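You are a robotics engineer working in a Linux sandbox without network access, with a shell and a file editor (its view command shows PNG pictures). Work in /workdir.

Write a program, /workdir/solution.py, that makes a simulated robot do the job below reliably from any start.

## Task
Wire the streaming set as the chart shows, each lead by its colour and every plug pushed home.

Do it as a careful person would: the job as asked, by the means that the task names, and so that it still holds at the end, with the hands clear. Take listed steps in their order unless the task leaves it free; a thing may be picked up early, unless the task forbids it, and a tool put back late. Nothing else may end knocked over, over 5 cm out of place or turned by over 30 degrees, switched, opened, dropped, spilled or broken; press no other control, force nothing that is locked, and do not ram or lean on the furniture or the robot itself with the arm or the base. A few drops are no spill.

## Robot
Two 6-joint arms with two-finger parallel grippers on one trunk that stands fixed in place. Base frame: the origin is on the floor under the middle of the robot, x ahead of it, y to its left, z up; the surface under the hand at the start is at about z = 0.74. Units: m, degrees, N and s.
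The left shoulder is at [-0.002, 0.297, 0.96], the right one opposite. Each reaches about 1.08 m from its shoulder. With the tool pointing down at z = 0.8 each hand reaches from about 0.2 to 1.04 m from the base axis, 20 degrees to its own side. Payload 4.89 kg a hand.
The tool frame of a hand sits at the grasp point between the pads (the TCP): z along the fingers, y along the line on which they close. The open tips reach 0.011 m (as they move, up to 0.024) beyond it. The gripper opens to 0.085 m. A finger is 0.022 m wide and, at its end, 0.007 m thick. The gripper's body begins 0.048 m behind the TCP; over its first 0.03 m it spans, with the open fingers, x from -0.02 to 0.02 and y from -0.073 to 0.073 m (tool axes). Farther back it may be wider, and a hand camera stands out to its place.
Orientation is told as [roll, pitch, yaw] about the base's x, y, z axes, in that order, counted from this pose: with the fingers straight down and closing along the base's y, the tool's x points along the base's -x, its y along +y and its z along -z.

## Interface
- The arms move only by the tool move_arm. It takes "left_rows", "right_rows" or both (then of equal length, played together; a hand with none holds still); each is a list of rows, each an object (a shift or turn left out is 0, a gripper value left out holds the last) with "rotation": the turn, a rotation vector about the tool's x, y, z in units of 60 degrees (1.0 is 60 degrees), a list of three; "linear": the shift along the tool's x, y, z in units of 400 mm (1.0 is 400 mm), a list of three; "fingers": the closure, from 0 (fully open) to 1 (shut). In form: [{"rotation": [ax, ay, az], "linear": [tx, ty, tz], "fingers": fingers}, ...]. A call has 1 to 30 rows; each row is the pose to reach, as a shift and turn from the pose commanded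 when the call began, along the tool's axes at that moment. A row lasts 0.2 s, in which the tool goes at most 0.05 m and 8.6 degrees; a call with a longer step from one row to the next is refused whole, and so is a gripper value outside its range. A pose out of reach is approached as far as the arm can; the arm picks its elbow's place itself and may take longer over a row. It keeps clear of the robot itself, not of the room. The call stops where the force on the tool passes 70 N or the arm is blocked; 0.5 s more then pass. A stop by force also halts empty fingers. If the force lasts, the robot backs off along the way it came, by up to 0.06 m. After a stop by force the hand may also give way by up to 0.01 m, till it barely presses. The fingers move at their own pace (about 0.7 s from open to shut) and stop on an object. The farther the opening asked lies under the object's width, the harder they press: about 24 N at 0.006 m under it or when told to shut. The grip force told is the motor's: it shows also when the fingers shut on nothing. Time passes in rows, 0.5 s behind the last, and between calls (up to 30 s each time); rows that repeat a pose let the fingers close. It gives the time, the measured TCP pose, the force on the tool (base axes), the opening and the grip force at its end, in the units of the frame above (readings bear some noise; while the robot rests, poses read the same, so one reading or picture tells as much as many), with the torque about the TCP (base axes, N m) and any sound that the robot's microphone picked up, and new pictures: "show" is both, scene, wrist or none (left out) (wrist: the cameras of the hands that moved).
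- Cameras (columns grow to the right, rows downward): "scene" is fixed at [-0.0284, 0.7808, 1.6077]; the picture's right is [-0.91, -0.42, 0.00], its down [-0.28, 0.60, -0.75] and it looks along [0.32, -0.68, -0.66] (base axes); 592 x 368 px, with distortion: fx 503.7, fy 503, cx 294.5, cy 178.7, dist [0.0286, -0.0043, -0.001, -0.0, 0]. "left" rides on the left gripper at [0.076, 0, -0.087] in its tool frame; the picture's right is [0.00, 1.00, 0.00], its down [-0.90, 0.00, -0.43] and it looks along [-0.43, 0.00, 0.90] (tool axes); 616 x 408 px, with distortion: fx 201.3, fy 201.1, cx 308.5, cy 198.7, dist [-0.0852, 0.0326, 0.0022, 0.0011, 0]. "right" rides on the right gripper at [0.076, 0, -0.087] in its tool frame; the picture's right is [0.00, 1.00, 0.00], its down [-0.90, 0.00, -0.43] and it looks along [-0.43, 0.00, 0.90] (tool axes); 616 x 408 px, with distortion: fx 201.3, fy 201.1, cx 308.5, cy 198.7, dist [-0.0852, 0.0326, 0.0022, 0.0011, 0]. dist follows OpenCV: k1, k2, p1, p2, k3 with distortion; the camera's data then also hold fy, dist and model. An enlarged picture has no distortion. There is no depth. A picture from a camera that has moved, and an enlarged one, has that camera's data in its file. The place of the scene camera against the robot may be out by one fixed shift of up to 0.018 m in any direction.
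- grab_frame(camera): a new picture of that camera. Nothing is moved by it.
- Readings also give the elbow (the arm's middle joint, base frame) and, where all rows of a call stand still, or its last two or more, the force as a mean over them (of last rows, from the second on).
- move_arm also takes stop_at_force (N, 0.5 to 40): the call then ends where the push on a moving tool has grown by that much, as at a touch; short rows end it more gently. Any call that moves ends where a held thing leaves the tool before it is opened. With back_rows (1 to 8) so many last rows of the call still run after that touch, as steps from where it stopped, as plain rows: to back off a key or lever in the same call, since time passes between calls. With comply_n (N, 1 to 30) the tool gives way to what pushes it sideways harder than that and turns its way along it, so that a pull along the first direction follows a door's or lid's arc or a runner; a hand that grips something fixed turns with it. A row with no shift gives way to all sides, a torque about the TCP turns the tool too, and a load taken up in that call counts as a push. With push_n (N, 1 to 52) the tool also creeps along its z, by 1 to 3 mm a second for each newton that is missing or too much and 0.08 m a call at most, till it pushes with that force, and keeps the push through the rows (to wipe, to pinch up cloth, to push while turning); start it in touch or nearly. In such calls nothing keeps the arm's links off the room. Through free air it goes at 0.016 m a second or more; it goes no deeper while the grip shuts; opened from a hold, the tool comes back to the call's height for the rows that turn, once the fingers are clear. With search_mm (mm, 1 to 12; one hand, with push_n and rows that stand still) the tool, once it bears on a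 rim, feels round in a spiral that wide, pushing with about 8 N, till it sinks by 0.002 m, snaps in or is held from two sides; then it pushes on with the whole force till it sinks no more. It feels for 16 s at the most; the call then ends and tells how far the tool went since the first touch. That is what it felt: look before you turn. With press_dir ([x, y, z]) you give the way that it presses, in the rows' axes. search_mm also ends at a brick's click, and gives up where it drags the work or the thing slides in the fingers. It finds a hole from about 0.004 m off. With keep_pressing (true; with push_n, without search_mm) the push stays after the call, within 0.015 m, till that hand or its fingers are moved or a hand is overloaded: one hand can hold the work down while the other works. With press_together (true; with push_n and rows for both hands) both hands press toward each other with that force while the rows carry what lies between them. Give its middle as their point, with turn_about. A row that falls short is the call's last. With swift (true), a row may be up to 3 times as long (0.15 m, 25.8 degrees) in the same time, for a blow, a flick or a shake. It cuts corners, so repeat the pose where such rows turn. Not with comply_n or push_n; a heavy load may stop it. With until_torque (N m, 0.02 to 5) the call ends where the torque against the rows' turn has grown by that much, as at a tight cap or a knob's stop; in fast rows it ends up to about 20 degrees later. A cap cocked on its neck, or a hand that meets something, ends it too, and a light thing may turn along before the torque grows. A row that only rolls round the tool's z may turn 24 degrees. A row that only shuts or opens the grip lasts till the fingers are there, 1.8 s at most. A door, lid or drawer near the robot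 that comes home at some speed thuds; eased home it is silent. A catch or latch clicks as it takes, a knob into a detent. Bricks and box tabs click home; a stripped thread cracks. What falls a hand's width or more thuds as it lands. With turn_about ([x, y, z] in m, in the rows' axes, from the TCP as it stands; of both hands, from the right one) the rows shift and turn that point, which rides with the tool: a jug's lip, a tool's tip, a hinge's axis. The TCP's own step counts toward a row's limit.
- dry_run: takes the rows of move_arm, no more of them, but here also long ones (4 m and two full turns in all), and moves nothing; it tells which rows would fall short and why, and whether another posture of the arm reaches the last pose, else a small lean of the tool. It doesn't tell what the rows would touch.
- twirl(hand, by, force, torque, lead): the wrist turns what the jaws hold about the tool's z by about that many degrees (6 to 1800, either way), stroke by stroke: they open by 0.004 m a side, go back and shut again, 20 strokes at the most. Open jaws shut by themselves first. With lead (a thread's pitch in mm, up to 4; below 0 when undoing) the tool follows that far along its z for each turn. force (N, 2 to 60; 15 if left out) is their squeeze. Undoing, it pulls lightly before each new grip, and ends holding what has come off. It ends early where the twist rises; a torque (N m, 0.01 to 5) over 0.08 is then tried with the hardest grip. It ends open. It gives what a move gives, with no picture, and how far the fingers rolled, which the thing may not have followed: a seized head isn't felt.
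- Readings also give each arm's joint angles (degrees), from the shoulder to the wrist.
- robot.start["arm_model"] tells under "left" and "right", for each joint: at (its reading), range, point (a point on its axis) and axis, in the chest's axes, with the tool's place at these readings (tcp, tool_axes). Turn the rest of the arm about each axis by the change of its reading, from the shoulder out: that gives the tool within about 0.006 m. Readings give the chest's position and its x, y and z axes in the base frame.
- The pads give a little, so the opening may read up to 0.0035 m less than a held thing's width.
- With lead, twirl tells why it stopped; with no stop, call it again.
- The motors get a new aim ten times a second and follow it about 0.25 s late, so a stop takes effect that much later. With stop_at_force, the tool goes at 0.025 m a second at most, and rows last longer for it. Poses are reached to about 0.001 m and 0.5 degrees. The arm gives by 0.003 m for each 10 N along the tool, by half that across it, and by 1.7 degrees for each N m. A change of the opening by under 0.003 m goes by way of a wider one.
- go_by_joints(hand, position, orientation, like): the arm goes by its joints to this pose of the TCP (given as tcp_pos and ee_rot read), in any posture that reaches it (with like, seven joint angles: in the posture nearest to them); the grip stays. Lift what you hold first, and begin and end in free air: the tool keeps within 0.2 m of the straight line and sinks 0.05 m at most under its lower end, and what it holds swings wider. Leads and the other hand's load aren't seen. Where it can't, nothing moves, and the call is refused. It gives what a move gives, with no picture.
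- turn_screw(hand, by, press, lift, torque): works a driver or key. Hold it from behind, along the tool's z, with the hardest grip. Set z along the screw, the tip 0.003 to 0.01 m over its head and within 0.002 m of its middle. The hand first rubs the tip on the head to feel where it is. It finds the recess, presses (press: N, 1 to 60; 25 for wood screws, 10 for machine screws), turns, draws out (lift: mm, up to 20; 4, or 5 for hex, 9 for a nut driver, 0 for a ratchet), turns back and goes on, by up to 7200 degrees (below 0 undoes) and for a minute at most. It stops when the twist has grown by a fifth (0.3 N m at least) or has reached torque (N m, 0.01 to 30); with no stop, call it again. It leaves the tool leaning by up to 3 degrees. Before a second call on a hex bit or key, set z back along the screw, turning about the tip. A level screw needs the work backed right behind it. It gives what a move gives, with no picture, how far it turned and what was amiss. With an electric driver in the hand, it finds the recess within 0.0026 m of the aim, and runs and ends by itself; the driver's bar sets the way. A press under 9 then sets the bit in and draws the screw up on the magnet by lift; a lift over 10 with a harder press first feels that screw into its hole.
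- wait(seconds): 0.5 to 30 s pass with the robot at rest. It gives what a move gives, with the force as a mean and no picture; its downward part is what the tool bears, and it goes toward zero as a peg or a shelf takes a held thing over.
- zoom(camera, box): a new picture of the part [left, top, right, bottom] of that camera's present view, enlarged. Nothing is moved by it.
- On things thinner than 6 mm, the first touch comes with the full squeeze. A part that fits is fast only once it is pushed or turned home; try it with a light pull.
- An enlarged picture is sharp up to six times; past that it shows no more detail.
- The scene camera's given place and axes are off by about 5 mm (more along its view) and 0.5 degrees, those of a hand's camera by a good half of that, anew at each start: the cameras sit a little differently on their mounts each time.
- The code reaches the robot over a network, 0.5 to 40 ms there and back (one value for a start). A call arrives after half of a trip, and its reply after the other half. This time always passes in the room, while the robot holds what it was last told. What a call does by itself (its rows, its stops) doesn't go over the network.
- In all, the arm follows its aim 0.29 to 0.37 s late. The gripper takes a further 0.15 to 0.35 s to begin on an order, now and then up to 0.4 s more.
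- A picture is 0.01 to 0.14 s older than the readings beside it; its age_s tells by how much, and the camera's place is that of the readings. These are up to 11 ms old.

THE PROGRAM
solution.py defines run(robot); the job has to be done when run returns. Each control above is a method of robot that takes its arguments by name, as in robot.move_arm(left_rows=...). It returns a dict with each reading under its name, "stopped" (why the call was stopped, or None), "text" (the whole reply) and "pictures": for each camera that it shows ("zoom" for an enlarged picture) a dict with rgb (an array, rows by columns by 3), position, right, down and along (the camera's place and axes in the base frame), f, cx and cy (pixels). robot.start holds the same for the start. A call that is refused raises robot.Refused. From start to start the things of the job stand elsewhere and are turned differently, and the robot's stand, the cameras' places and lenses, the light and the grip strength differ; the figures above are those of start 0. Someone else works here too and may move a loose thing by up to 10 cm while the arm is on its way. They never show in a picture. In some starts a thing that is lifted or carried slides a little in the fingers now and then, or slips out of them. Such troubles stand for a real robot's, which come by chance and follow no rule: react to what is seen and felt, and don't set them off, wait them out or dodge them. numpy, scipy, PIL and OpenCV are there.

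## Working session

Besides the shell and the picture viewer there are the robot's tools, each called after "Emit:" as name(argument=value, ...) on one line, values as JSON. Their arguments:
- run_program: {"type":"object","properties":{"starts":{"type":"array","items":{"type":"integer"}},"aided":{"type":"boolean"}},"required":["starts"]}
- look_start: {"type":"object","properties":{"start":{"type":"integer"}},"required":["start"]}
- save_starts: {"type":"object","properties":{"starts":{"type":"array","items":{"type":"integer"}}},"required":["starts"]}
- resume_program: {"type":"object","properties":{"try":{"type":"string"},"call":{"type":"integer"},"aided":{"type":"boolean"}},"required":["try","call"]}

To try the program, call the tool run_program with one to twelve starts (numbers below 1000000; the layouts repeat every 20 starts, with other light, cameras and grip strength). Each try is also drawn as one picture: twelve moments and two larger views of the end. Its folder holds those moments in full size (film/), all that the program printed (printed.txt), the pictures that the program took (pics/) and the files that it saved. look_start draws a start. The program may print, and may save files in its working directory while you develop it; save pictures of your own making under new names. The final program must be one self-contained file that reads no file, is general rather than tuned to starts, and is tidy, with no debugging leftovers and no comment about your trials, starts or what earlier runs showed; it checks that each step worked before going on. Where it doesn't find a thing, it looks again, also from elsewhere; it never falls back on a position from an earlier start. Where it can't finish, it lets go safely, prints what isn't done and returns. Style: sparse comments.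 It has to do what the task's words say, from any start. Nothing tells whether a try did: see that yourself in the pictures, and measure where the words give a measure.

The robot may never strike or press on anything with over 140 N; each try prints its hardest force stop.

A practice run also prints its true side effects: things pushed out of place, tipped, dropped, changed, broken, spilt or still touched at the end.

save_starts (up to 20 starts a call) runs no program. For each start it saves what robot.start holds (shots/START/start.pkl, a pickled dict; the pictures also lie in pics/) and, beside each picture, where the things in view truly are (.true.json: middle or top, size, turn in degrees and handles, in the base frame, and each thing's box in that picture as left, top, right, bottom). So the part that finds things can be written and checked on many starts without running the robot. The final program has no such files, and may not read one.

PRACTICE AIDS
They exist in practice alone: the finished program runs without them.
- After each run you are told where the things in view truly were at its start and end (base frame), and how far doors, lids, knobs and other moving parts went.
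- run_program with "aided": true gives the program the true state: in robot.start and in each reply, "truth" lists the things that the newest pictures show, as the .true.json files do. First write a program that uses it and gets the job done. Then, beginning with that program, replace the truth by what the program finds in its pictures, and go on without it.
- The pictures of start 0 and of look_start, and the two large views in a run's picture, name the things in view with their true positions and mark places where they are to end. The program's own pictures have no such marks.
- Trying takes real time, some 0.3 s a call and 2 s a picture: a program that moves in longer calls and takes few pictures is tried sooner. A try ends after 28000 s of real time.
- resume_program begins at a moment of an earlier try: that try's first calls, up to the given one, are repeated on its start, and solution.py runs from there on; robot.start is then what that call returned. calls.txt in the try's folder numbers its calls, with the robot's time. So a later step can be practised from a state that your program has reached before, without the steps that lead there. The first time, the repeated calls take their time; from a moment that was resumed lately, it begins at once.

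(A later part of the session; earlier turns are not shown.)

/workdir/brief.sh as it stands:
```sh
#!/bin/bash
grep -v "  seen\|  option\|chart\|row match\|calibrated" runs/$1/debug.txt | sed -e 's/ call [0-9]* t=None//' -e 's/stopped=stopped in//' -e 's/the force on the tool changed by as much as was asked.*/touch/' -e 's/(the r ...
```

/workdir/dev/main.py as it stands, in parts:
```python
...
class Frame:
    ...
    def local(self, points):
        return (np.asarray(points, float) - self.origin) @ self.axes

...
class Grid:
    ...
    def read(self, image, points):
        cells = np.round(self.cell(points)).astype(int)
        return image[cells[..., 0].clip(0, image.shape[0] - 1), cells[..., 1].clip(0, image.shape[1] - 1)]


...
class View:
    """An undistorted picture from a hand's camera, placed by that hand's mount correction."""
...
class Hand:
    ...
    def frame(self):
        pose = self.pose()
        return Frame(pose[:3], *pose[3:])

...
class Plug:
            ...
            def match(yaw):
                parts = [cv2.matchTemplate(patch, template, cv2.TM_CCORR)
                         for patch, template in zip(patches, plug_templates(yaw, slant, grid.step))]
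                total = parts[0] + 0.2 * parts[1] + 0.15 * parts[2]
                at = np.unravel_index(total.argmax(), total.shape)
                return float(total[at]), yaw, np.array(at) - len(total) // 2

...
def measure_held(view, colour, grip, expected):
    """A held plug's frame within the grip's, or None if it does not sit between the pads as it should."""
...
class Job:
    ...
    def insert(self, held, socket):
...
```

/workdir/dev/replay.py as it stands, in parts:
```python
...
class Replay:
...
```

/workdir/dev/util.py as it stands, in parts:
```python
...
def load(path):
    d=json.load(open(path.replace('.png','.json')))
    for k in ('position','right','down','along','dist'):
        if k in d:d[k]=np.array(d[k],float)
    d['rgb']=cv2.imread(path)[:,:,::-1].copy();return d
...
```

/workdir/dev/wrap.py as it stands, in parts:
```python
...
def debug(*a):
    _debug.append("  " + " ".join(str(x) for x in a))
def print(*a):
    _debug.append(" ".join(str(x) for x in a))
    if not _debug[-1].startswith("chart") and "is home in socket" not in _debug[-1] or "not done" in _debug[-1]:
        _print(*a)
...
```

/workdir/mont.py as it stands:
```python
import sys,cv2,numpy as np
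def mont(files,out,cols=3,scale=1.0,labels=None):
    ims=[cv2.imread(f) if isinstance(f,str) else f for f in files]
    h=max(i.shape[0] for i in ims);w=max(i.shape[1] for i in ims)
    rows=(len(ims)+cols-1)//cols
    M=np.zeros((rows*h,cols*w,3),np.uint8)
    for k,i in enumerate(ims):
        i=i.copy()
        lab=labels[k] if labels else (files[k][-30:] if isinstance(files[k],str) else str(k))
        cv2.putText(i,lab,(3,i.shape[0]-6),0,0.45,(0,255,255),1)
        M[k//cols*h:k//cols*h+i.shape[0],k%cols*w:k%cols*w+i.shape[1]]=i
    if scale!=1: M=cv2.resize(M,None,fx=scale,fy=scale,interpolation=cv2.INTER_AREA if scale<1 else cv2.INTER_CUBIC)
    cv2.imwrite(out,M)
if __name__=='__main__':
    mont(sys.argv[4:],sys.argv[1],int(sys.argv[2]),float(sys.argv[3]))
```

```bash
cd /workdir && ./brief.sh 013_start8 | cut -c1-900; ./brief.sh 013_start13 | cut -c1-700; ls runs/013_start8 runs/013_start8/film; cat zm.py
```

```text
{1}{2}{3}{4}{5}{6} [call 14 t=21.2 stopped=None ["right hand out of reach, approached as far as the arm can: row 4 (row 4: the arm would meet the ro;{7}{8}{9}{10}{11}{12}{13}{14}{15}
 next: blue [-0.063 -0.259] 6 right [-0.08 -0.15 0.07 0. ] 0.66 None;{16} sighted [-0.062 -0.257] -87 1.29; grasp [0.0, 0.0, 0.0, 0.028, 0.002] ; gripped 0.0162 [ 3.2 -0. -19.1] 0.3;{17} fit [-1.1 -0.5 1.6] [-0.1 -0.5] cost 1.1 strays 0; [call 46 t=76.5 row 6 (right hand): touch; entered False 1.9 0.9; [call 48 t=82.2 row 2 (right hand): it sank and bears again, or is held from two sides; the commanded pose is now the measured on; searched 20.0 1.5; pushed True 13.0;{18} stands out 6 0.7;blue plug is home in socket 7;{19}{20}
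 next: blue [-0.076 0.144] 5 right [-0.12 -0.11 0.2 0. ] 0.0 None;{21} sighted [-0.076 0.143] 67 1.32; grasp [0.0, 0.0, 0.0, 0.028, 0.002] ; gripped 0.016 [ 1.6 -0. -18.4] 0.4;{22} fit [ 0. -0.5 1.6] [ 0.2 -0.8] cost 1.2 strays 0; entered True 10.5 5.5; pushed True 13.9;{23} stands out 5 1.1;blue plug is home in socket 6;{24}{25}
 next: yellow [-0.208 0.252] 4 right [-0.07 -0.19 0.46 80. ] 1.2 None;{26} sighted [-0.207 0.25 ] 90 1.28; grasp [0.0, 0.0, 0.0, 0.028, 0.002] ; gripped 0.0159 [ 2.9 -0. -17.9] 0.6;{27} fit [-1.7 -0.8 3.2] [-1.2 -0.6] cost 1.9 strays 0; [call 97 t=215.3 row 5 (right hand): touch; entered False -1.5 3.1; [call 99 t=224.7 row 2 (right hand): it sank and bears again, or is held from two sides; the commanded pose is now the measured o; searched 18.8 0.5; pushed False 14.7; pushed True 16.1;{28} stands out 4 -0.2;yellow plug is home in socket 5;{29}{30}{31}{32}{33}{34}
 next: yellow [-0.016 -0.023] 7 left [ -0.14 -0.06 0.46 -60. ] 1.2 4; [call 120 t=260.0 stopped=None ['heard: pop']]; unplugged 1.0;{35} fit [-1.6 -0.5 1.8] [-1.5 -0.9] cost 2.1 strays 0; entered True 10.5 6.5; pushed True 12.3;{36} stands out 7 0.2;yellow plug is home in socket 8;{37}{38}
 next: yellow [-0.186 -0.007] 4 left [-0.12 -0.06 0.2 0. ] 0.0 None;{39} sighted [-0.185 -0.006] 52 1.3; grasp [0.0, 0.0, 0.0, 0.028, 0.002] ; gripped 0.0161 [ 0.1 0. -18.7] 1.5;{40} fit [-1.9 -0.4 2.5] [-2.1 -0.1] cost 2.1 strays 0; entered True 9.7 8.4; pushed True 23.1;{41} stands out 4 0.4;yellow plug is home in socket 5;{42}{43}
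 next: red [-0.125 0.171] 3 left [ -0.14 0.2 0.46 -60. ] 1.0 None;{44} sighted [-0.125 0.17 ] 90 1.27; grasp [0.0, 0.0, 0.0, 0.028, 0.002] ; gripped 0.0161 [ 3.2 -0. -17.9] 0.7;{45} fit [-2.2 -0.9 2.4] [-1.4 -0.1] cost 1.6 strays 0; entered True 10.1 6.9; pushed True 17.3;{46} stands out 3 0.2;red plug is home in socket 4;{47}{48}
 next: red [-0.195 0.263] 0 right [-0.12 0.19 0.2 0. ] 0.2 None;{49} sighted [-0.196 0.262] 61 1.29; grasp [0.0, 0.0, 0.0, 0.028, 0.002] ; gripped 0.016 [ 2.3 -0. -20.4] 0.8;{50} fit [-0.9 -0.4 3. ] [-1.1 -0.1] cost 1.4 strays 0; [call 203 t=474.6 row 5 (right hand): touch; entered False -1.8 2.1; [call 205 t=480.2 row 2 (right hand): it sank and bears again, or is held from two sides; the commanded pose is now the measured ; searched 17.9 1.7; pushed True 13.8;{51} stands out 0 0.6;red plug is home in socket 1;{52}{53}
 next: green [-0.196 0.035] 2 right [ -0.15 0.2 0.46 -50. ] 1.2 None;{54} sighted [-0.196 0.035] 118 1.3; grasp [0.0, 0.0, 0.0, 0.028, 0.002] ; gripped 0.016 [ 2.8 -0. -20. ] 0.8;{55} fit [-0.5 -0.9 1.8] [-0.8 0.5] cost 0.9 strays 0; entered True 10.7 6.8; pushed True 12.9;{56} stands out 2 1.3; pushed False 9.3; pushed False 12.2; pushed False 19.2; pushed False 24.5; pushed False 31.2;{57} stands out 2 -0.2;green plug is home in socket 3;{58}{59}
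 next: green [-0.268 0.216] 1 right [-0.12 0.11 0.2 0. ] 0.0 None;{60} sighted [-0.267 0.215] 199 1.29; grasp [0.0, 0.0, 0.0, 0.028, 0.002] ; [dry right hand would fall short: row 4 (row 4: joint 6 at its end (1 is at the shoulder); short by 0.211 m and 129.0 degrees; an;green plug: this hand does not reach;{61}{62}
 next: green [-0.268 0.216] 1 right [-0.12 0.11 0.2 0. ] 1.2 None;{63} sighted [-0.267 0.215] 202 1.27; grasp [0.0, 0.0, 0.0, 0.028, 0.002] ; [dry right hand would fall short: row 4 (row 4: joint 6 at its end (1 is at the shoulder); short by 0.214 m and 128.0 degrees; an;green plug: this hand does not reach;{64}{65}
 next: green [-0.268 0.216] 1 right [-0.12 0.11 0.2 0. ] 2.4 None;{66} sighted [-0.267 0.216] 199 1.29; grasp [0.0, 0.0, 0.0, 0.028, 0.002] ; [dry right hand would fall short: row 4 (row 4: joint 6 at its end (1 is at the shoulder); short by 0.211 m and 129.0 degrees; an;green plug: this hand does not reach;{67}{68}
 next: green [-0.016 0.069] 2 right [ -0.15 0.2 0.46 -50. ] 1.2 2; [call 288 t=648.4 stopped=None ['heard: pop']]; unplugged 0.6; [call 291 t=663.4 row 3 (right hand): touch; snag at [-0.168 0.082 0.337] 3.6;green plug: the lead is caught; [call 296 t=688.5 stopped=None ['heard: thud, thud']];{69}{70}{71}{72}{73}{74}stopped: no loose plug was found within reach;not done: no plug is home in socket 2, 3 from the left;
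{1}{2}{3}{4}{5}{6}{7}{8}{9}{10}{11}{12}{13}{14}{15}
 next: blue [-0.038 -0.194] 6 left [-0.08 -0.15 0.07 0. ] 0.48 None;{16} sighted [-0.039 -0.193] -85 1.3; grasp [0.48, 16.0, 0.0, 0.028, 0.0068] ; gripped 0.0181 [ 2.4 0. -23.5] 1.6;{17} fit [0.3 0.3 1.5] [ -0. -14.2] cost 5.4 strays 3; [call 45 t=73.7 row 6 (left hand): touch; entered False -0.3 2.1; [call 47 t=82.2 row 2 (left hand): it sank and bears again, or is held from two sides; the commanded pose is now the measured one; searched 19.4 2.1; pushed False 18.8; pushed False 19.2; pushed True 18.7;{18} stands out 6 0.6;blue plug is home in socket 7;{19}{20}
 next: blue [-0.076 0.172] 5 left [-0.12 -0.11 0.2 0. ] 0.0 None;{21} sighted [-0.075 0.172] 71 1.31; grasp [0.0, 0.0, 0.0, 0.028, 0.002] ; gripped 0.0159 [ 2.7 -0. -19. ] 0.5;{22} fit [-1.2 1. 0.5] [ 0. -0.8] cost 0.9 strays 0; entered True 10.9 4.3; pushed True 13.5;{23} stands out 5 0.8;blue plug is home in socket 6;{24}{25}
 next: yellow [-0.165 -0.154] 7 left [-0.08 -0.23 0.07 0. ] 0.91 None;{26} sighted [-0.165 -0.152] -87 1.25; grasp [0.8, 0.0, 0.05, 0.028, 0.0047] pinned; gripped 0.0066 [ 3.4 -0. -20.5] 0.3;yellow plug: the fingers missed the plug;{27}{28}
 next: yellow [-0.163 -0.11 ] 7 left [-0.08 -0.23 0.07 0. ] 1.14 None;{29} sighted [-0.163 -0.107] -91 1.2; grasp [0.95, 0.0, -0.05, 0.028, 0.0047] ; gripped 0.0032 [ 3.1 -0. -21.8] 1.1;yellow plug: the fingers missed the plug;{30}{31}
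 next: yellow [-0.154 -0.148] 7 left [-0.08 -0.23 0.07 0. ] 2.31 None;{32} sighted [-0.154 -0.146] -82 1.17; grasp [0.678, 0.0, -0.016, 0.028, 0.0047] ; gripped 0.016 [ 3.1 -0. -20.9] 0.4;{33}{34} fit [ 4.4 1. -3.5] [2.2 4.1] cost 18.4 strays 10;{35} fit [-0.7 0.6 2.1] [-1.2 -0.4] cost 2.3 strays 1; entered True 9.6 5.2; pushed True 15.9; [call 128 t=234.8 row 3 (left hand): touch; hand caught 5.0; [call 130 t=237.4 row 2 (left hand): touch; hand caught 5.7; [call 131 t=239.7 row 6 (left hand): touch; [call 132 t=241.7 row 2 (left hand): touch; hand caught 4.5; [call 133 t=244.3 row 9 (left hand): touch;{36} stands out 7 0.2;yellow plug is home in socket 8;{37}{38}
 next: yellow [-0.191 0.078] 4 left [-0.12 -0.06 0.2 0. ] 0.0 None;{39} sighted [-0.19 0.078] 93 1.29; grasp [0.0, 0.0, 0.0, 0.028, 0.002] ; gripped 0.0159 [ 2.3 0. -18.6] 1.0;{40} fit [-2.8 0.9 3.4] [-2.3 -0.9] cost 2.5 strays 0; entered True 9.0 7.9; pushed True 23.1;{41} stands out 4 0.3;yellow plug is home in socket 5;{42}{43}
 next: red [-0.123 0.107] 0 right [-0.14 0.05 0.46 60. ] 1.2 None;{44} sighted [-0.123 0.106] 102 1.27; grasp [0.0, 0.0, 0.0, 0.028, 0.002] ; gripped 0.016 [ 3.7 -0. -19. ] 0.8;{45} fit [-1.2 1. 1.4] [-0.1 -1.2] cost 1.2 strays 0; entered True 10.7 4.6; pushed True 13.7;{46} stands out 0 0.4;red plug is home in socket 1;{47}{48}
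 next: red [-0.19 0.03] 3 right [-0.12 0.06 0.2 0. ] 0.0 None;{49} sighted [-0.189 0.03 ] -47 1.3; grasp [0.0, 0.0, 0.0, 0.028, 0.002] ; gripped 0.0159 [ 2.5 -0. -17.9] 0.8;{50} fit [-1. 0.8 0.9] [-1.4 -0.3] cost 1.2 strays 0; entered True 10.3 5.4; pushed True 13.4;{51} stands out 3 0.4;red plug is home in socket 4;{52}{53}
 next: green [-0.2 0.179] 1 right [-0.08 0.15 0.07 0. ] 0.48 None;{54} sighted [-0.199 0.179] 66 1.29; grasp [0.0, 0.0, 0.0, 0.028, 0.002] ; gripped 0.0163 [ 3.3 -0. -18.5] 0.9;{55} fit [-1.1 0.8 -0.2] [ 0.2 -1.6] cost 0.8 strays 0; entered True 11.3 5.8; pushed False 13.7; pushed True 13.0;{56} stands out 1 -0.1;green plug is home in socket 2;{57}{58}
 next: green [-0.241 -0.145] 2 left [-0.12 0.11 0.2 0. ] 0.2 None; [call 236 t=477.9 stopped=None ['left hand out of reach, approached as far as the arm can: row 20 (row 20: the arm would meet the;green plug: no way to the plug;{59}{60}
 next: green [-0.241 -0.145] 2 left [-0.12 0.11 0.2 0. ] 1.2 None; [call 242 t=488.6 stopped=None ['left hand out of reach, approached as far as the arm can: row 15 (row 15: the arm would meet the;green plug: no way to the plug;{61}{62}
 next: green [-0.241 -0.144] 2 left [-0.12 0.11 0.2 0. ] 2.4 None; [call 248 t=499.0 stopped=None ['left hand out of reach, approached as far as the arm can: row 15 (row 15: the arm would meet the;green plug: no way to the plug;{63}{64}
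 next: green [-0.016 0.148] 1 left [-0.16 -0.02 0.46 55. ] 1.16 1; [call 257 t=515.1 stopped=None ['heard: pop']]; unplugged 1.3;{65} fit [-1.6 0.8 1.3] [ 0.8 -1.3] cost 0.8 strays 0; entered True 10.8 6.9; pushed True 11.6;{66} stands out 1 0.4;green plug is home in socket 2;{67}{68}
 next: green [-0.207 -0.039] 2 left [-0.12 0.11 0.2 0. ] 0.0 None;{69} sighted [-0.206 -0.038] -49 1.3; grasp [0.0, 0.0, 0.0, 0.028, 0.002] ; gripped 0.0161 [ 2.4 -0. -19.1] 0.4;{70} fit [0.1 0.8 1.6] [-0.1 -0.5] cost 1.0 strays 0; entered True 10.2 4.4; pushed True 12.7;{71} stands out 2 0.0;green plug is home in socket 3;{72} final [-0.2, 0.4, -0.3, -0.2];{73} final [0.5, 1.0, 0.6, -0.1];all plugs are home;
runs/013_start8:
calls.txt
debug.txt
film
film.png
log.pkl
pics
printed.txt
solution.py

runs/013_start8/film:
00_0s.png
01_28s.png
02_55s.png
03_90s.png
04_127s.png
05_158s.png
06_211s.png
07_273s.png
08_347s.png
09_463s.png
10_576s.png
11_702s.png
import sys,glob
from mont import mont
d=sys.argv[1]
if not d.startswith('runs'): d='runs/'+d
z=sorted(glob.glob(d+'/pics/*_zoom.png'),key=lambda f:int(f.split('/')[-1].split('_')[0]))
idx=[int(a) for a in sys.argv[2:]]
mont([z[i-1] for i in idx],'v/a.png',3 if len(idx)>4 else 2,0.8 if len(idx)>4 else 1,labels=[str(i) for i in idx])
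```

```bash
cd /workdir && python3 zm.py 013_start8 29 30 58 59 && grep -n "call 14 " runs/013_start8/debug.txt | cut -c1-400; awk '/zoom 29 /,/next: yellow \[-0.016/' runs/013_start8/debug.txt | cut -c1-150 | head -70
```

```text
8:   [call 14 t=21.2 stopped=None ["right hand out of reach, approached as far as the arm can: row 4 (row 4: the arm would meet the robot's body; short by 0.01 m and 10.0 degrees)"]]
   [zoom 29 call 108 t=None]
  seen red [-0.136 -0.231] -90 1.06
  seen green [-0.266 -0.179] 168 1.27
  seen green [-0.124 -0.103] 136 1.08
  seen yellow [-0.037 -0.181] 34 0.9
   [zoom 30 call 109 t=None]
  seen red [-0.125  0.17 ] 90 1.25
  seen red [-0.043  0.377] -178 0.61
  seen red [-0.008  0.376] 3 0.62
  seen green [-0.1   0.37] 93 0.57
  seen blue [-0.058  0.327] -3 0.56
  seen yellow [-0.003  0.327] -183 0.58
   [zoom 31 call 111 t=None]
  seen red [-0.136 -0.233] -90 0.97
  seen red [-0.125  0.168] 87 1.19
  seen green [-0.266 -0.18 ] 168 1.26
  seen green [-0.123 -0.11 ] 132 1.09
  seen yellow [-0.143 -0.102] -130 0.42
  seen yellow [-0.112 -0.071] 44 0.49
  seen yellow [-0.038 -0.179] 39 0.64
   [zoom 32 call 112 t=None]
  seen red [-0.125  0.171] -93 0.86
  seen red [-0.044  0.378] -178 0.62
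  seen red [-0.009  0.378] -3 0.64
  seen green [-0.101  0.378] -92 0.55
  seen blue [-0.059  0.328] 2 0.58
  seen yellow [-0.007  0.328] -180 0.59
   [zoom 33 call 114 t=None]
  seen red [-0.136 -0.23 ] -93 1.13
  seen green [-0.266 -0.178] 168 1.26
  seen yellow [-0.035 -0.179] 40 1.21
   [zoom 34 call 115 t=None]
  seen red [-0.135 -0.229] -92 1.11
  seen red [-0.124  0.172] 88 1.18
  seen green [-0.266 -0.178] 168 1.26
  seen green [-0.124 -0.098] 142 1.14
  seen yellow [-0.035 -0.179] 40 1.21
  option yellow [-0.02 -0.02] 4 6 right 0.0 7.35
  option yellow [-0.02 -0.02] 4 6 left 0.0 1.24
  option yellow [-0.02 -0.02] 7 6 right 0.0 5.25
  option yellow [-0.02 -0.02] 7 6 left 0.0 1.2
  next: yellow [-0.016 -0.023] 7 left [ -0.14  -0.06   0.46 -60.  ] 1.2 4
```

View /workdir/v/a.png

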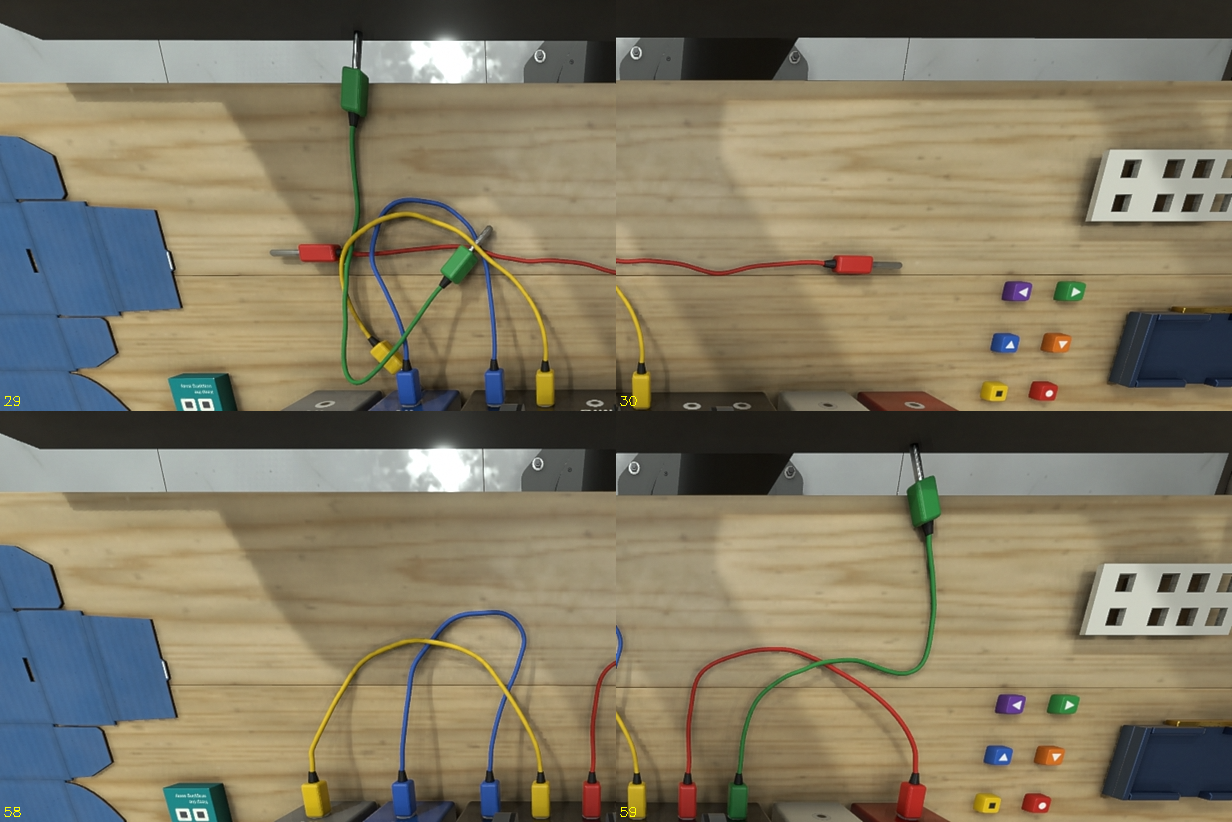

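```bash
cd /workdir && python3 zm.py 013_start8 14 15 24 25 && cp v/a.png v/b.png && python3 -c "
from mont import mont
import glob
f=sorted(glob.glob('runs/013_start8/film/*.png'))
mont(f[4:8],'v/a.png',2,1)
"
```

```text
(no output)
```

View /workdir/v/b.png

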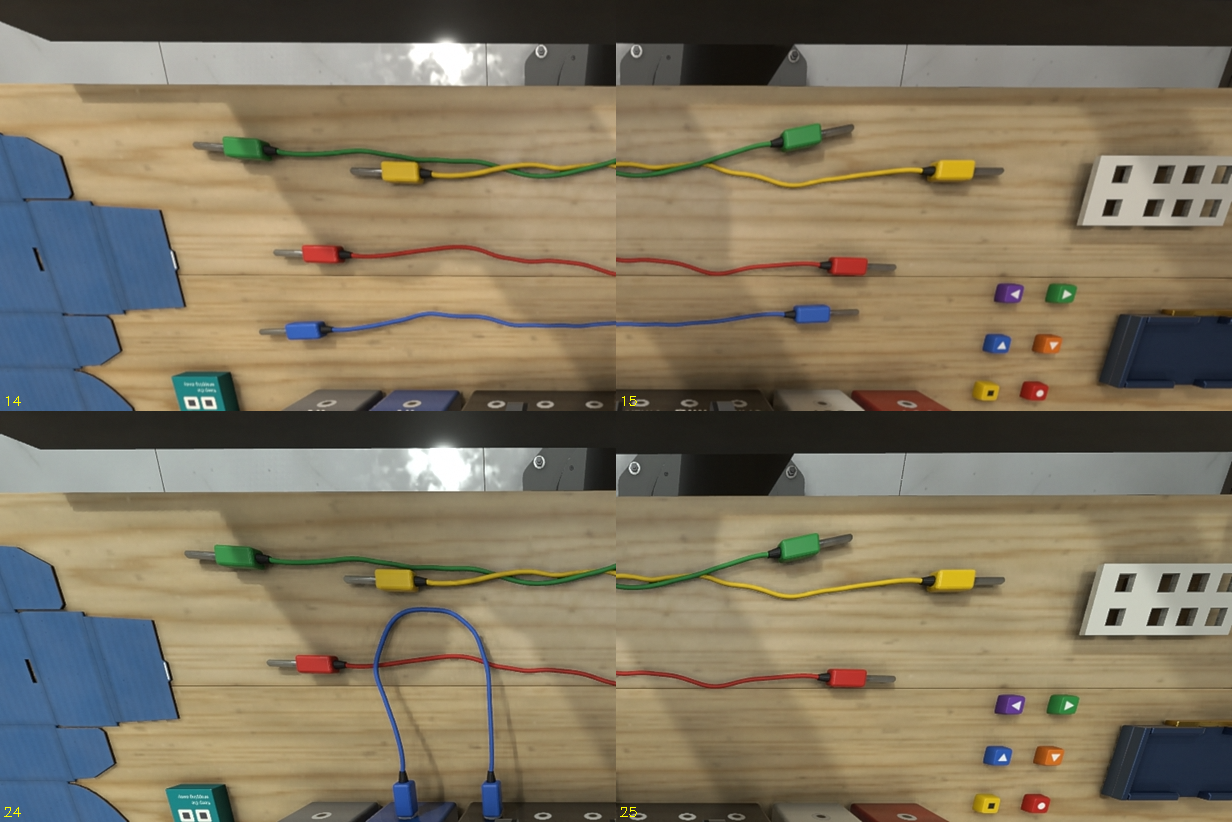

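View /workdir/v/a.png

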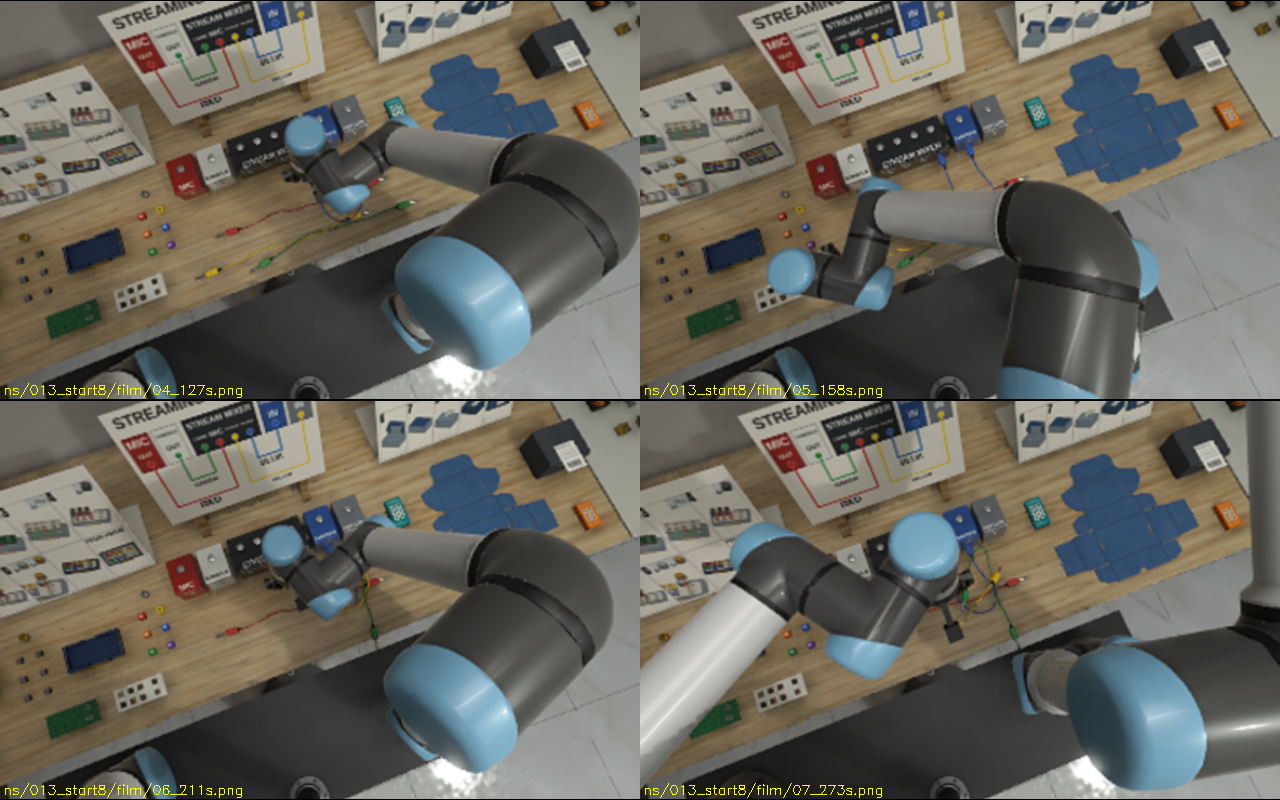

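```bash
cd /workdir && cat dev/replay.py; echo ------; cat dev/held.py; echo -----; python3 - <<'E'
import pickle
s,log=pickle.load(open('runs/013_start13/log.pkl','rb'))
for i,(n,kw,r) in enumerate(log):
    if 'out of reach' in r['text']: print(i,[l for l in r['text'].splitlines() if 'reach' in l], r['left_tcp_pos'], r['left_ee_rot'], r['left_joint angles'])
z=[r for n,kw,r in log if n=='zoom'][16]
print(z.keys()); print(z['truth'][:4])
d=[r for n,kw,r in log if n=='dry_run'][0]; print(d['text'])
E
```

```text
import pickle,glob,cv2,sys,numpy as np
class Diverged(BaseException): pass
class Replay:
    class Refused(Exception): pass
    def __init__(s,d):
        s.start,s.log=pickle.load(open(d+'/log.pkl','rb'));s.i=0
        z=sorted(glob.glob(d+'/pics/*_zoom.png'),key=lambda f:int(f.split('/')[-1].split('_')[0]));k=0;s.files={}
        for i,(n,kw,r) in enumerate(s.log):
            if n=='zoom' and k<len(z): s.files[i]=z[k];k+=1
    def __getattr__(s,name):
        def call(**kw):
            if s.i>=len(s.log) or s.log[s.i][0]!=name: raise Diverged(f'{s.i} {name}')
            r=s.log[s.i][2]
            if name=='zoom': r['pictures']['zoom']['rgb']=cv2.imread(s.files[s.i])[:,:,::-1].copy();s.file=s.files[s.i]
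            s.i+=1;return r
        return call
------
import sys,re,pickle,glob,numpy as np,cv2
sys.path.insert(0,'dev');sys.path.insert(0,'.')
import main as M
from replay import *
def collect(d):
    """held views with truth"""
    R=Replay(d);dbg=open(d+'/debug.txt').read().splitlines()
    out=[];mount={};last=None;colour=None
    for l in dbg:
        m=re.match(r'calibrated (\w+) \d+ [\d.]+ \[(.*?)\]',l)
        if m: mount[m[1]]=np.array(m[2].split(),float)
        m=re.match(r'next: (\w+)',l)
        if m: colour=m[1]
        m=re.match(r'   \[zoom (\d+) call (\d+)',l)
        if m: last=int(m[2])-1
        m=re.match(r'   held \[(.*?)\]',l)
        if m:
            n,kw,r=R.log[last];side=kw['camera']
            h=M.Hand(R,side);h.mount=mount[side];h.reply=[x[2] for x in R.log[:last] if side+'_ee_rot' in x[2]][-1]
            p=dict(r['pictures']['zoom']);p['rgb']=cv2.imread(R.files[last])[:,:,::-1].copy()
            g=h.frame();tr=[t for t in r.get('truth',[]) if t['name']==colour+' plug']
            t=min([g.local(t.get('middle',t.get('centre'))) for t in tr],key=np.linalg.norm)-[0.01,0,0] if tr else None
            tt=min(tr,key=lambda t:np.linalg.norm(g.local(t['centre']))) if tr else None
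            out.append(dict(tt=tt,view=M.View(p,h),grip=g,colour=colour,expected=np.array(m[1].split(),float),truth=t,file=R.files[last],line=l,gap=h.gap()))
    return out
if __name__=='__main__':
    np.set_printoptions(suppress=True,precision=1,linewidth=200)
    for d in sys.argv[1:]:
        for o in collect(d):
            print(o['file'],o['colour'],o['expected']*1000,o['truth']*1000 if o['truth'] is not None else None,o['line'][-50:])
-----
235 ['left hand out of reach, approached as far as the arm can: row 20 (row 20: the arm would meet the other arm; short by 0.029 m and 4.0 degrees)'] [0.2183, -0.243, 0.8784] [-0.2, 0.5, -105.9] [65.3, 32.9, 0.0, 87.1, 119.5, 90.2, -40.6]
241 ['left hand out of reach, approached as far as the arm can: row 15 (row 15: the arm would meet the other arm; short by 0.01 m and 4.0 degrees)'] [0.2279, -0.2474, 0.8796] [0.1, 1.0, -97.0] [64.9, 33.7, 0.0, 85.3, 118.3, 90.6, -32.1]
247 ['left hand out of reach, approached as far as the arm can: row 15 (row 15: the arm would meet the other arm; short by 0.009 m and 3.0 degrees)'] [0.2277, -0.2471, 0.8796] [0.2, 1.2, -97.5] [65.0, 33.8, 0.0, 85.2, 118.1, 90.8, -32.5]
dict_keys(['stopped', 'text', '3.30 times; it has an f, cx and cy of its own', 'truth', 'pictures'])
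[{'name': 'red lead', 'centre': [0.388, -0.154, 0.743], 'corners': [[0.352, 0.018, 0.748], [0.424, -0.325, 0.748], [0.424, -0.325, 0.748], [0.352, 0.018, 0.748]], 'top_z': 0.748}, {'name': 'red plug', 'centre': [0.345, 0.051, 0.748], 'size': [0.016, 0.016, 0.072], 'yaw': -112.0, 'tilt': 90, 'foot_top_z': [0.74, 0.756]}, {'name': 'red plug', 'centre': [0.431, -0.358, 0.748], 'size': [0.016, 0.016, 0.072], 'yaw': 113.0, 'tilt': 90, 'foot_top_z': [0.74, 0.756]}, {'name': 'green lead', 'centre': [0.229, -0.08, 0.743], 'corners': [[0.224, -0.255, 0.748], [0.224, -0.255, 0.748], [0.235, 0.095, 0.748], [0.235, 0.095, 0.748]], 'top_z': 0.748}]
every row is in reach
```

```bash
cd /workdir && cp dev/main.py dev/main_v2.py && cat > dev/held2.py <<'E'
import sys,re,pickle,glob,numpy as np,cv2,builtins
sys.path.insert(0,'dev');sys.path.insert(0,'.')
LOG=[]
builtins.debug=lambda *a: LOG.append(a)
import main as M
from replay import *
def collect(d):
    R=Replay(d);dbg=open(d+'/debug.txt').read().splitlines()
    out=[];mount={};last=None;colour=None;exp=None
    for l in dbg:
        m=re.match(r' *calibrated (\w+) \d+ [\d.]+ \[(.*?)\]',l)
        if m: mount[m[1]]=np.array(m[2].split(),float)
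        m=re.match(r' *next: (\w+)',l)
        if m: colour=m[1]
        m=re.match(r'   \[zoom (\d+) call (\d+)',l)
        if m: last=int(m[2])-1;zi=int(m[1])
        m=re.match(r' *gripped [\d.]+ \[(.*?)\]',l)
        if m: exp=np.array(m[1].split(),float)/1000
        if 'unplugged' in l: exp=np.array([0.005,0,-0.0185])
        if l.startswith('  fit '):
            n,kw,r=R.log[last];side=kw['camera']
            h=M.Hand(R,side);h.mount=mount[side];h.reply=[x[2] for x in R.log[:last] if side+'_ee_rot' in x[2]][-1]
            p=dict(r['pictures']['zoom']);p['rgb']=cv2.imread(R.files[last])[:,:,::-1].copy()
            g=h.frame();tr=[t for t in r.get('truth',[]) if t['name']==colour+' plug']
            t=min([g.local(t['centre']) for t in tr],key=np.linalg.norm)-[0.01,0,0] if tr else None
            out.append(dict(view=M.View(p,h),grip=g,colour=colour,expected=exp,truth=t,name=f'{d[5:]}:{zi}',side=side,line=l))
        if 'entered' in l: out[-1]['entered']=l
    return out
if __name__=='__main__':
    np.set_printoptions(suppress=True,precision=1,linewidth=200)
    E=[];X=[]
    for d in sys.argv[1:]:
        for o in collect(d):
            f=M.measure_held(o['view'],o['colour'],o['grip'],o['expected'])
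            if o['truth'] is None or np.linalg.norm(o['truth'])>0.05: continue
            if f: E.append((f.origin-o['truth'])*1000);X.append((o['expected']-o['truth'])*1000)
            print(o['name'],o['side'][0],o['colour'][0],'true-exp',(o['truth']-o['expected'])*1000,'err',f and (f.origin-o['truth'])*1000,f and round(f.lean,1),*LOG[-1][-4:],o.get('entered'))
    for A in (np.array(E),np.array(X)): print(A.mean(0).round(2).tolist(),A.std(0).round(2).tolist(),abs(A).max(0))
E
python3 dev/held2.py runs/012_* runs/013_* | cut -c1-150
```

```text
012_start12:17 l b true-exp [-0.5 -0.2  0.6] err [-0.3  0.2  0.3] -0.2 cost 1.1 strays 0   entered True 11.1 4.7
012_start12:22 l b true-exp [-1.5  0.   1.1] err [-0.2 -0.  -0.5] 0.3 cost 2.5 strays 0   entered True 10.9 5.4
012_start12:27 l y true-exp [ 0.4 -0.6  0.9] err [-1.7  0.6  1. ] -1.2 cost 2.8 strays 0   entered True 9.8 3.9
012_start12:32 l y true-exp [-0.4  0.5  1.1] err [-1.9 -0.5  0.9] -1.2 cost 2.2 strays 0   entered True 10.2 7.3
012_start12:37 l r true-exp [-0.6  1.7  1.5] err [-0.9 -1.7  0.3] -0.4 cost 4.2 strays 0   entered True 10.2 5.1
012_start12:43 l r true-exp [-0.4  0.4  1.5] err [-1.6 -0.4  3.1] -7.7 cost 3.7 strays 0   entered True 9.8 7.9
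012_start12:48 l g true-exp [ 0.3 -0.4  1.3] err [-0.6  0.4 -0.3] 0.3 cost 0.7 strays 0   entered True 10.6 4.3
012_start12:53 l g true-exp [-0.5  0.5  0.6] err [-0.3 -0.5 -0.4] -0.1 cost 1.3 strays 0   entered True 10.6 4.3
012_start18:17 l b true-exp [-1.1 -0.8  0.4] err [ 0.7  0.8 -1.6] 0.5 cost 1.0 strays 0   entered True 11.1 2.5
012_start18:22 l b true-exp [-0.6  0.1  0.9] err [ 0.6 -0.1 -1.2] 0.5 cost 0.8 strays 0   entered True 11.3 3.6
012_start18:27 l y true-exp [-0.5 -0.5  0.5] err [-0.6  0.5  0.2] -1.0 cost 0.8 strays 0   entered True 11.3 5.8
012_start18:32 l y true-exp [-1.  -0.5  1.9] err [-0.5  0.5  2.1] -10.2 cost 4.0 strays 0   entered True 11.1 5.8
012_start18:37 l r true-exp [-1.2 -0.1  0.7] err [-0.6  0.1 -0.2] -0.6 cost 0.8 strays 0   entered True 11.2 2.9
012_start18:43 l r true-exp [ 1.1 -0.3  0.4] err [-0.7  0.3  1.1] -2.8 cost 1.2 strays 0   entered True 10.6 4.3
012_start18:48 l g true-exp [0.8 0.1 0.5] err [ 0.3 -0.1 -1.2] 0.1 cost 0.4 strays 0   entered True 11.4 1.6
012_start18:53 l g true-exp [-1.8  0.   0.7] err [ 0.6 -0.  -1. ] 0.4 cost 1.0 strays 0   entered True 11.7 3.9
013_start1:17 l g true-exp [ 0.4 -0.5  1. ] err [-0.4  0.5 -0. ] -0.6 cost 0.9 strays 0   entered True 10.9 4.5
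013_start1:22 r g true-exp [-0.4 -0.3  0.7] err [-0.7  0.3 -0.2] -0.3 cost 0.7 strays 0   entered True 10.5 2.7
013_start1:27 l r true-exp [ 1.1  0.2 -0.3] err [-1.2 -0.2  1.3] -0.7 cost 0.7 strays 0   entered True 10.9 4.5
013_start1:37 r r true-exp [-0.7 -0.   1.6] err [-0.9  0.   0.5] 2.9 cost 1.3 strays 0   entered True 10.5 7.2
013_start1:42 l b true-exp [ 0.  -0.4  0.1] err [ 0.6  0.4 -0.9] 2.5 cost 0.9 strays 0   entered False 2.5 2.4
013_start1:47 l b true-exp [ 0.1 -0.1  0.7] err [ 0.4  0.1 -0.1] 0.3 cost 1.4 strays 0   entered True 10.9 3.9
013_start1:53 l y true-exp [-1.4 -0.3  0.9] err [-1.   0.3  1.6] -1.1 cost 2.1 strays 0   entered True 10.3 5.6
013_start1:58 l y true-exp [ 0.6 -0.6  1.1] err [-1.1  0.6  1.2] -1.5 cost 2.1 strays 0   entered True 10.2 6.6
013_start10:17 l b true-exp [-0.7  0.   1.3] err [ 0.4 -0.  -0.6] 0.7 cost 1.1 strays 0   entered True 10.8 5.5
013_start10:22 l b true-exp [-0.1 -0.5  1.5] err [ 0.2  0.5 -1.1] -0.3 cost 1.2 strays 0   entered True 10.8 3.5
013_start10:28 l y true-exp [-0.1 -0.   1.1] err [-0.9  0.   1.3] -1.9 cost 1.9 strays 0   entered True 9.9 8.2
013_start10:33 l y true-exp [ 0.1 -0.3  1.5] err [-1.   0.3  0.7] -1.0 cost 2.2 strays 0   entered True 9.9 6.3
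013_start10:38 l r true-exp [-0.2 -0.1  1.3] err [-0.6  0.1  0.8] -0.5 cost 1.1 strays 0   entered True 10.5 4.9
013_start10:44 l r true-exp [0.4 0.3 2.1] err [-2.  -0.3  0.9] -0.4 cost 1.2 strays 0   entered True 10.1 7.6
013_start10:49 l g true-exp [ 0.4 -0.2  1.5] err [-0.1  0.2 -0.7] -0.0 cost 0.5 strays 0   entered True 11.2 4.2
013_start10:54 r g true-exp [-0.8 -0.6  1. ] err [0.5 0.6 0.1] 0.6 cost 0.6 strays 0   entered True 11.9 3.0
013_start13:17 l b true-exp [ 0.9 -0.7  0.5] err [-0.4  0.7  1. ] -0.0 cost 5.3 strays 3   entered False -0.3 2.1
013_start13:22 l b true-exp [-1.5 -0.1  0.8] err [ 0.3  0.1 -0.3] 0.0 cost 0.9 strays 0   entered True 10.9 4.3
013_start13:34 l y true-exp [-0.1  0.3  0.5] err None None cost 18.4 strays 10 None
013_start13:35 l y true-exp [ 0.9 -0.   0.1] err [-1.7  0.   2. ] -1.2 cost 2.3 strays 1   entered True 9.6 5.2
013_start13:40 l y true-exp [-1.3  0.5  0.5] err [-1.5 -0.5  2.9] -2.3 cost 2.5 strays 0   entered True 9.0 7.9
013_start13:45 r r true-exp [0.2 0.  0.4] err [-1.5 -0.   1.1] -0.1 cost 1.1 strays 0   entered True 10.7 4.6
013_start13:50 r r true-exp [1.2 0.  0.3] err [-2.2 -0.   0.6] -1.4 cost 1.2 strays 0   entered True 10.3 5.4
013_start13:55 r g true-exp [-1.4  0.4 -0.1] err [ 0.3 -0.4 -0.2] 0.2 cost 0.8 strays 0   entered True 11.3 5.8
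013_start13:65 l g true-exp [-0.5 -0.4  0.9] err [-1.1  0.4  0.4] 0.8 cost 0.8 strays 0   entered True 10.8 6.9
013_start13:70 l g true-exp [1.1 0.4 0.6] err [-1.  -0.4  1. ] -0.1 cost 1.0 strays 0   entered True 10.2 4.4
013_start3:17 l b true-exp [-0.9 -0.2  1.2] err [ 1.7  0.2 -2.3] 4.0 cost 1.5 strays 0   entered True 11.0 3.1
013_start3:22 l b true-exp [-0.4  0.4  1.1] err [ 1.5 -0.4 -2.2] 1.2 cost 1.3 strays 0   entered True 10.8 2.7
013_start3:27 r y true-exp [-0.2  0.4  0.7] err [-2.8 -0.4  2.4] -2.0 cost 2.2 strays 0   entered True 9.9 7.3
013_start3:32 l y true-exp [-0.8  0.4 -0.1] err [-0.3 -0.4  1.1] -1.1 cost 1.4 strays 0   entered True 10.0 3.4
013_start3:37 l r true-exp [ 0.5 -0.2  1.1] err [-0.3  0.2  0.3] -0.9 cost 1.0 strays 0   entered True 10.4 6.9
013_start3:42 r r true-exp [ 0.9 -0.2  1. ] err [-1.3  0.2  0.8] 0.5 cost 1.1 strays 0   entered True 10.9 5.1
013_start3:47 r g true-exp [-0.6 -0.3  0.1] err [0.3 0.3 0. ] 0.7 cost 0.9 strays 0   entered True 11.7 2.2
013_start3:57 l g true-exp [-2.4  0.1  0.2] err [ 0.8 -0.1 -1.4] 3.8 cost 0.9 strays 0   entered True 10.8 3.2
013_start3:62 r g true-exp [-0.2  0.   0.7] err [-0.6 -0.  -0.3] 0.3 cost 0.5 strays 0   entered True 11.0 3.6
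013_start7:17 l b true-exp [-0.7  0.3  1. ] err [ 1.  -0.3 -1.4] 1.0 cost 1.0 strays 0   entered True 11.4 4.0
013_start7:22 l b true-exp [-0.2  0.3  1.3] err [ 1.3 -0.3 -1.3] 0.7 cost 0.9 strays 0   entered True 10.9 3.0
013_start7:27 l y true-exp [-0.9 -0.2  0.8] err [0.3 0.2 0.4] -0.5 cost 1.5 strays 0   entered True 11.0 4.4
013_start7:32 l y true-exp [ 0.2 -0.2  1.3] err [-0.4  0.2  0.7] -1.3 cost 1.3 strays 0   entered True 10.1 8.4
013_start7:37 l r true-exp [-0.1  0.6  0.4] err [ 0.1 -0.6  0.5] -0.6 cost 1.6 strays 0   entered True 10.2 4.0
013_start7:42 l r true-exp [ 0.5 -0.5  1.2] err [ 0.   0.5 -0.1] -0.3 cost 1.1 strays 0   entered True 10.8 5.5
013_start7:47 l g true-exp [ 1.5 -0.1  1. ] err [ 1.   0.1 -2.3] 5.2 cost 1.3 strays 0   entered True 11.6 5.0
013_start7:52 l g true-exp [-0.7  0.5  1.2] err [ 1.2 -0.5 -1.4] 0.3 cost 0.6 strays 0   entered True 10.8 3.5
013_start8:17 r b true-exp [-0.8  0.3 -0.2] err [-0.3 -0.3  1.7] -0.1 cost 1.1 strays 0   entered False 1.9 0.9
013_start8:22 r b true-exp [ 0.6 -0.1  0.9] err [-0.6  0.1  0.7] 0.2 cost 1.2 strays 0   entered True 10.5 5.5
013_start8:27 r y true-exp [ 0.1 -0.   0.7] err [-1.8  0.   2.5] -1.2 cost 2.0 strays 0   entered False -1.5 3.1
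013_start8:35 l y true-exp [-0.2 -0.1  0.1] err [-1.4  0.1  1.7] -1.5 cost 2.1 strays 0   entered True 10.5 6.5
013_start8:40 l y true-exp [0.2 0.4 0.4] err [-2.2 -0.4  2.1] -2.1 cost 2.1 strays 0   entered True 9.7 8.4
013_start8:45 l r true-exp [ 0.3 -0.2  0.3] err [-2.6  0.2  2.1] -1.4 cost 1.6 strays 0   entered True 10.1 6.9
013_start8:50 r r true-exp [ 0.3 -0.1  0.4] err [-1.3  0.1  2.6] -1.1 cost 1.4 strays 0   entered False -1.8 2.1
013_start8:55 r g true-exp [-0.1  0.1  0.4] err [-0.4 -0.1  1.4] -0.9 cost 1.0 strays 0   entered True 10.7 6.8
[-0.47, 0.03, 0.37] [0.99, 0.4, 1.27] [2.8 1.7 3.1]
[0.2, 0.03, -0.81] [0.79, 0.4, 0.5] [2.4 1.7 2.1]
```

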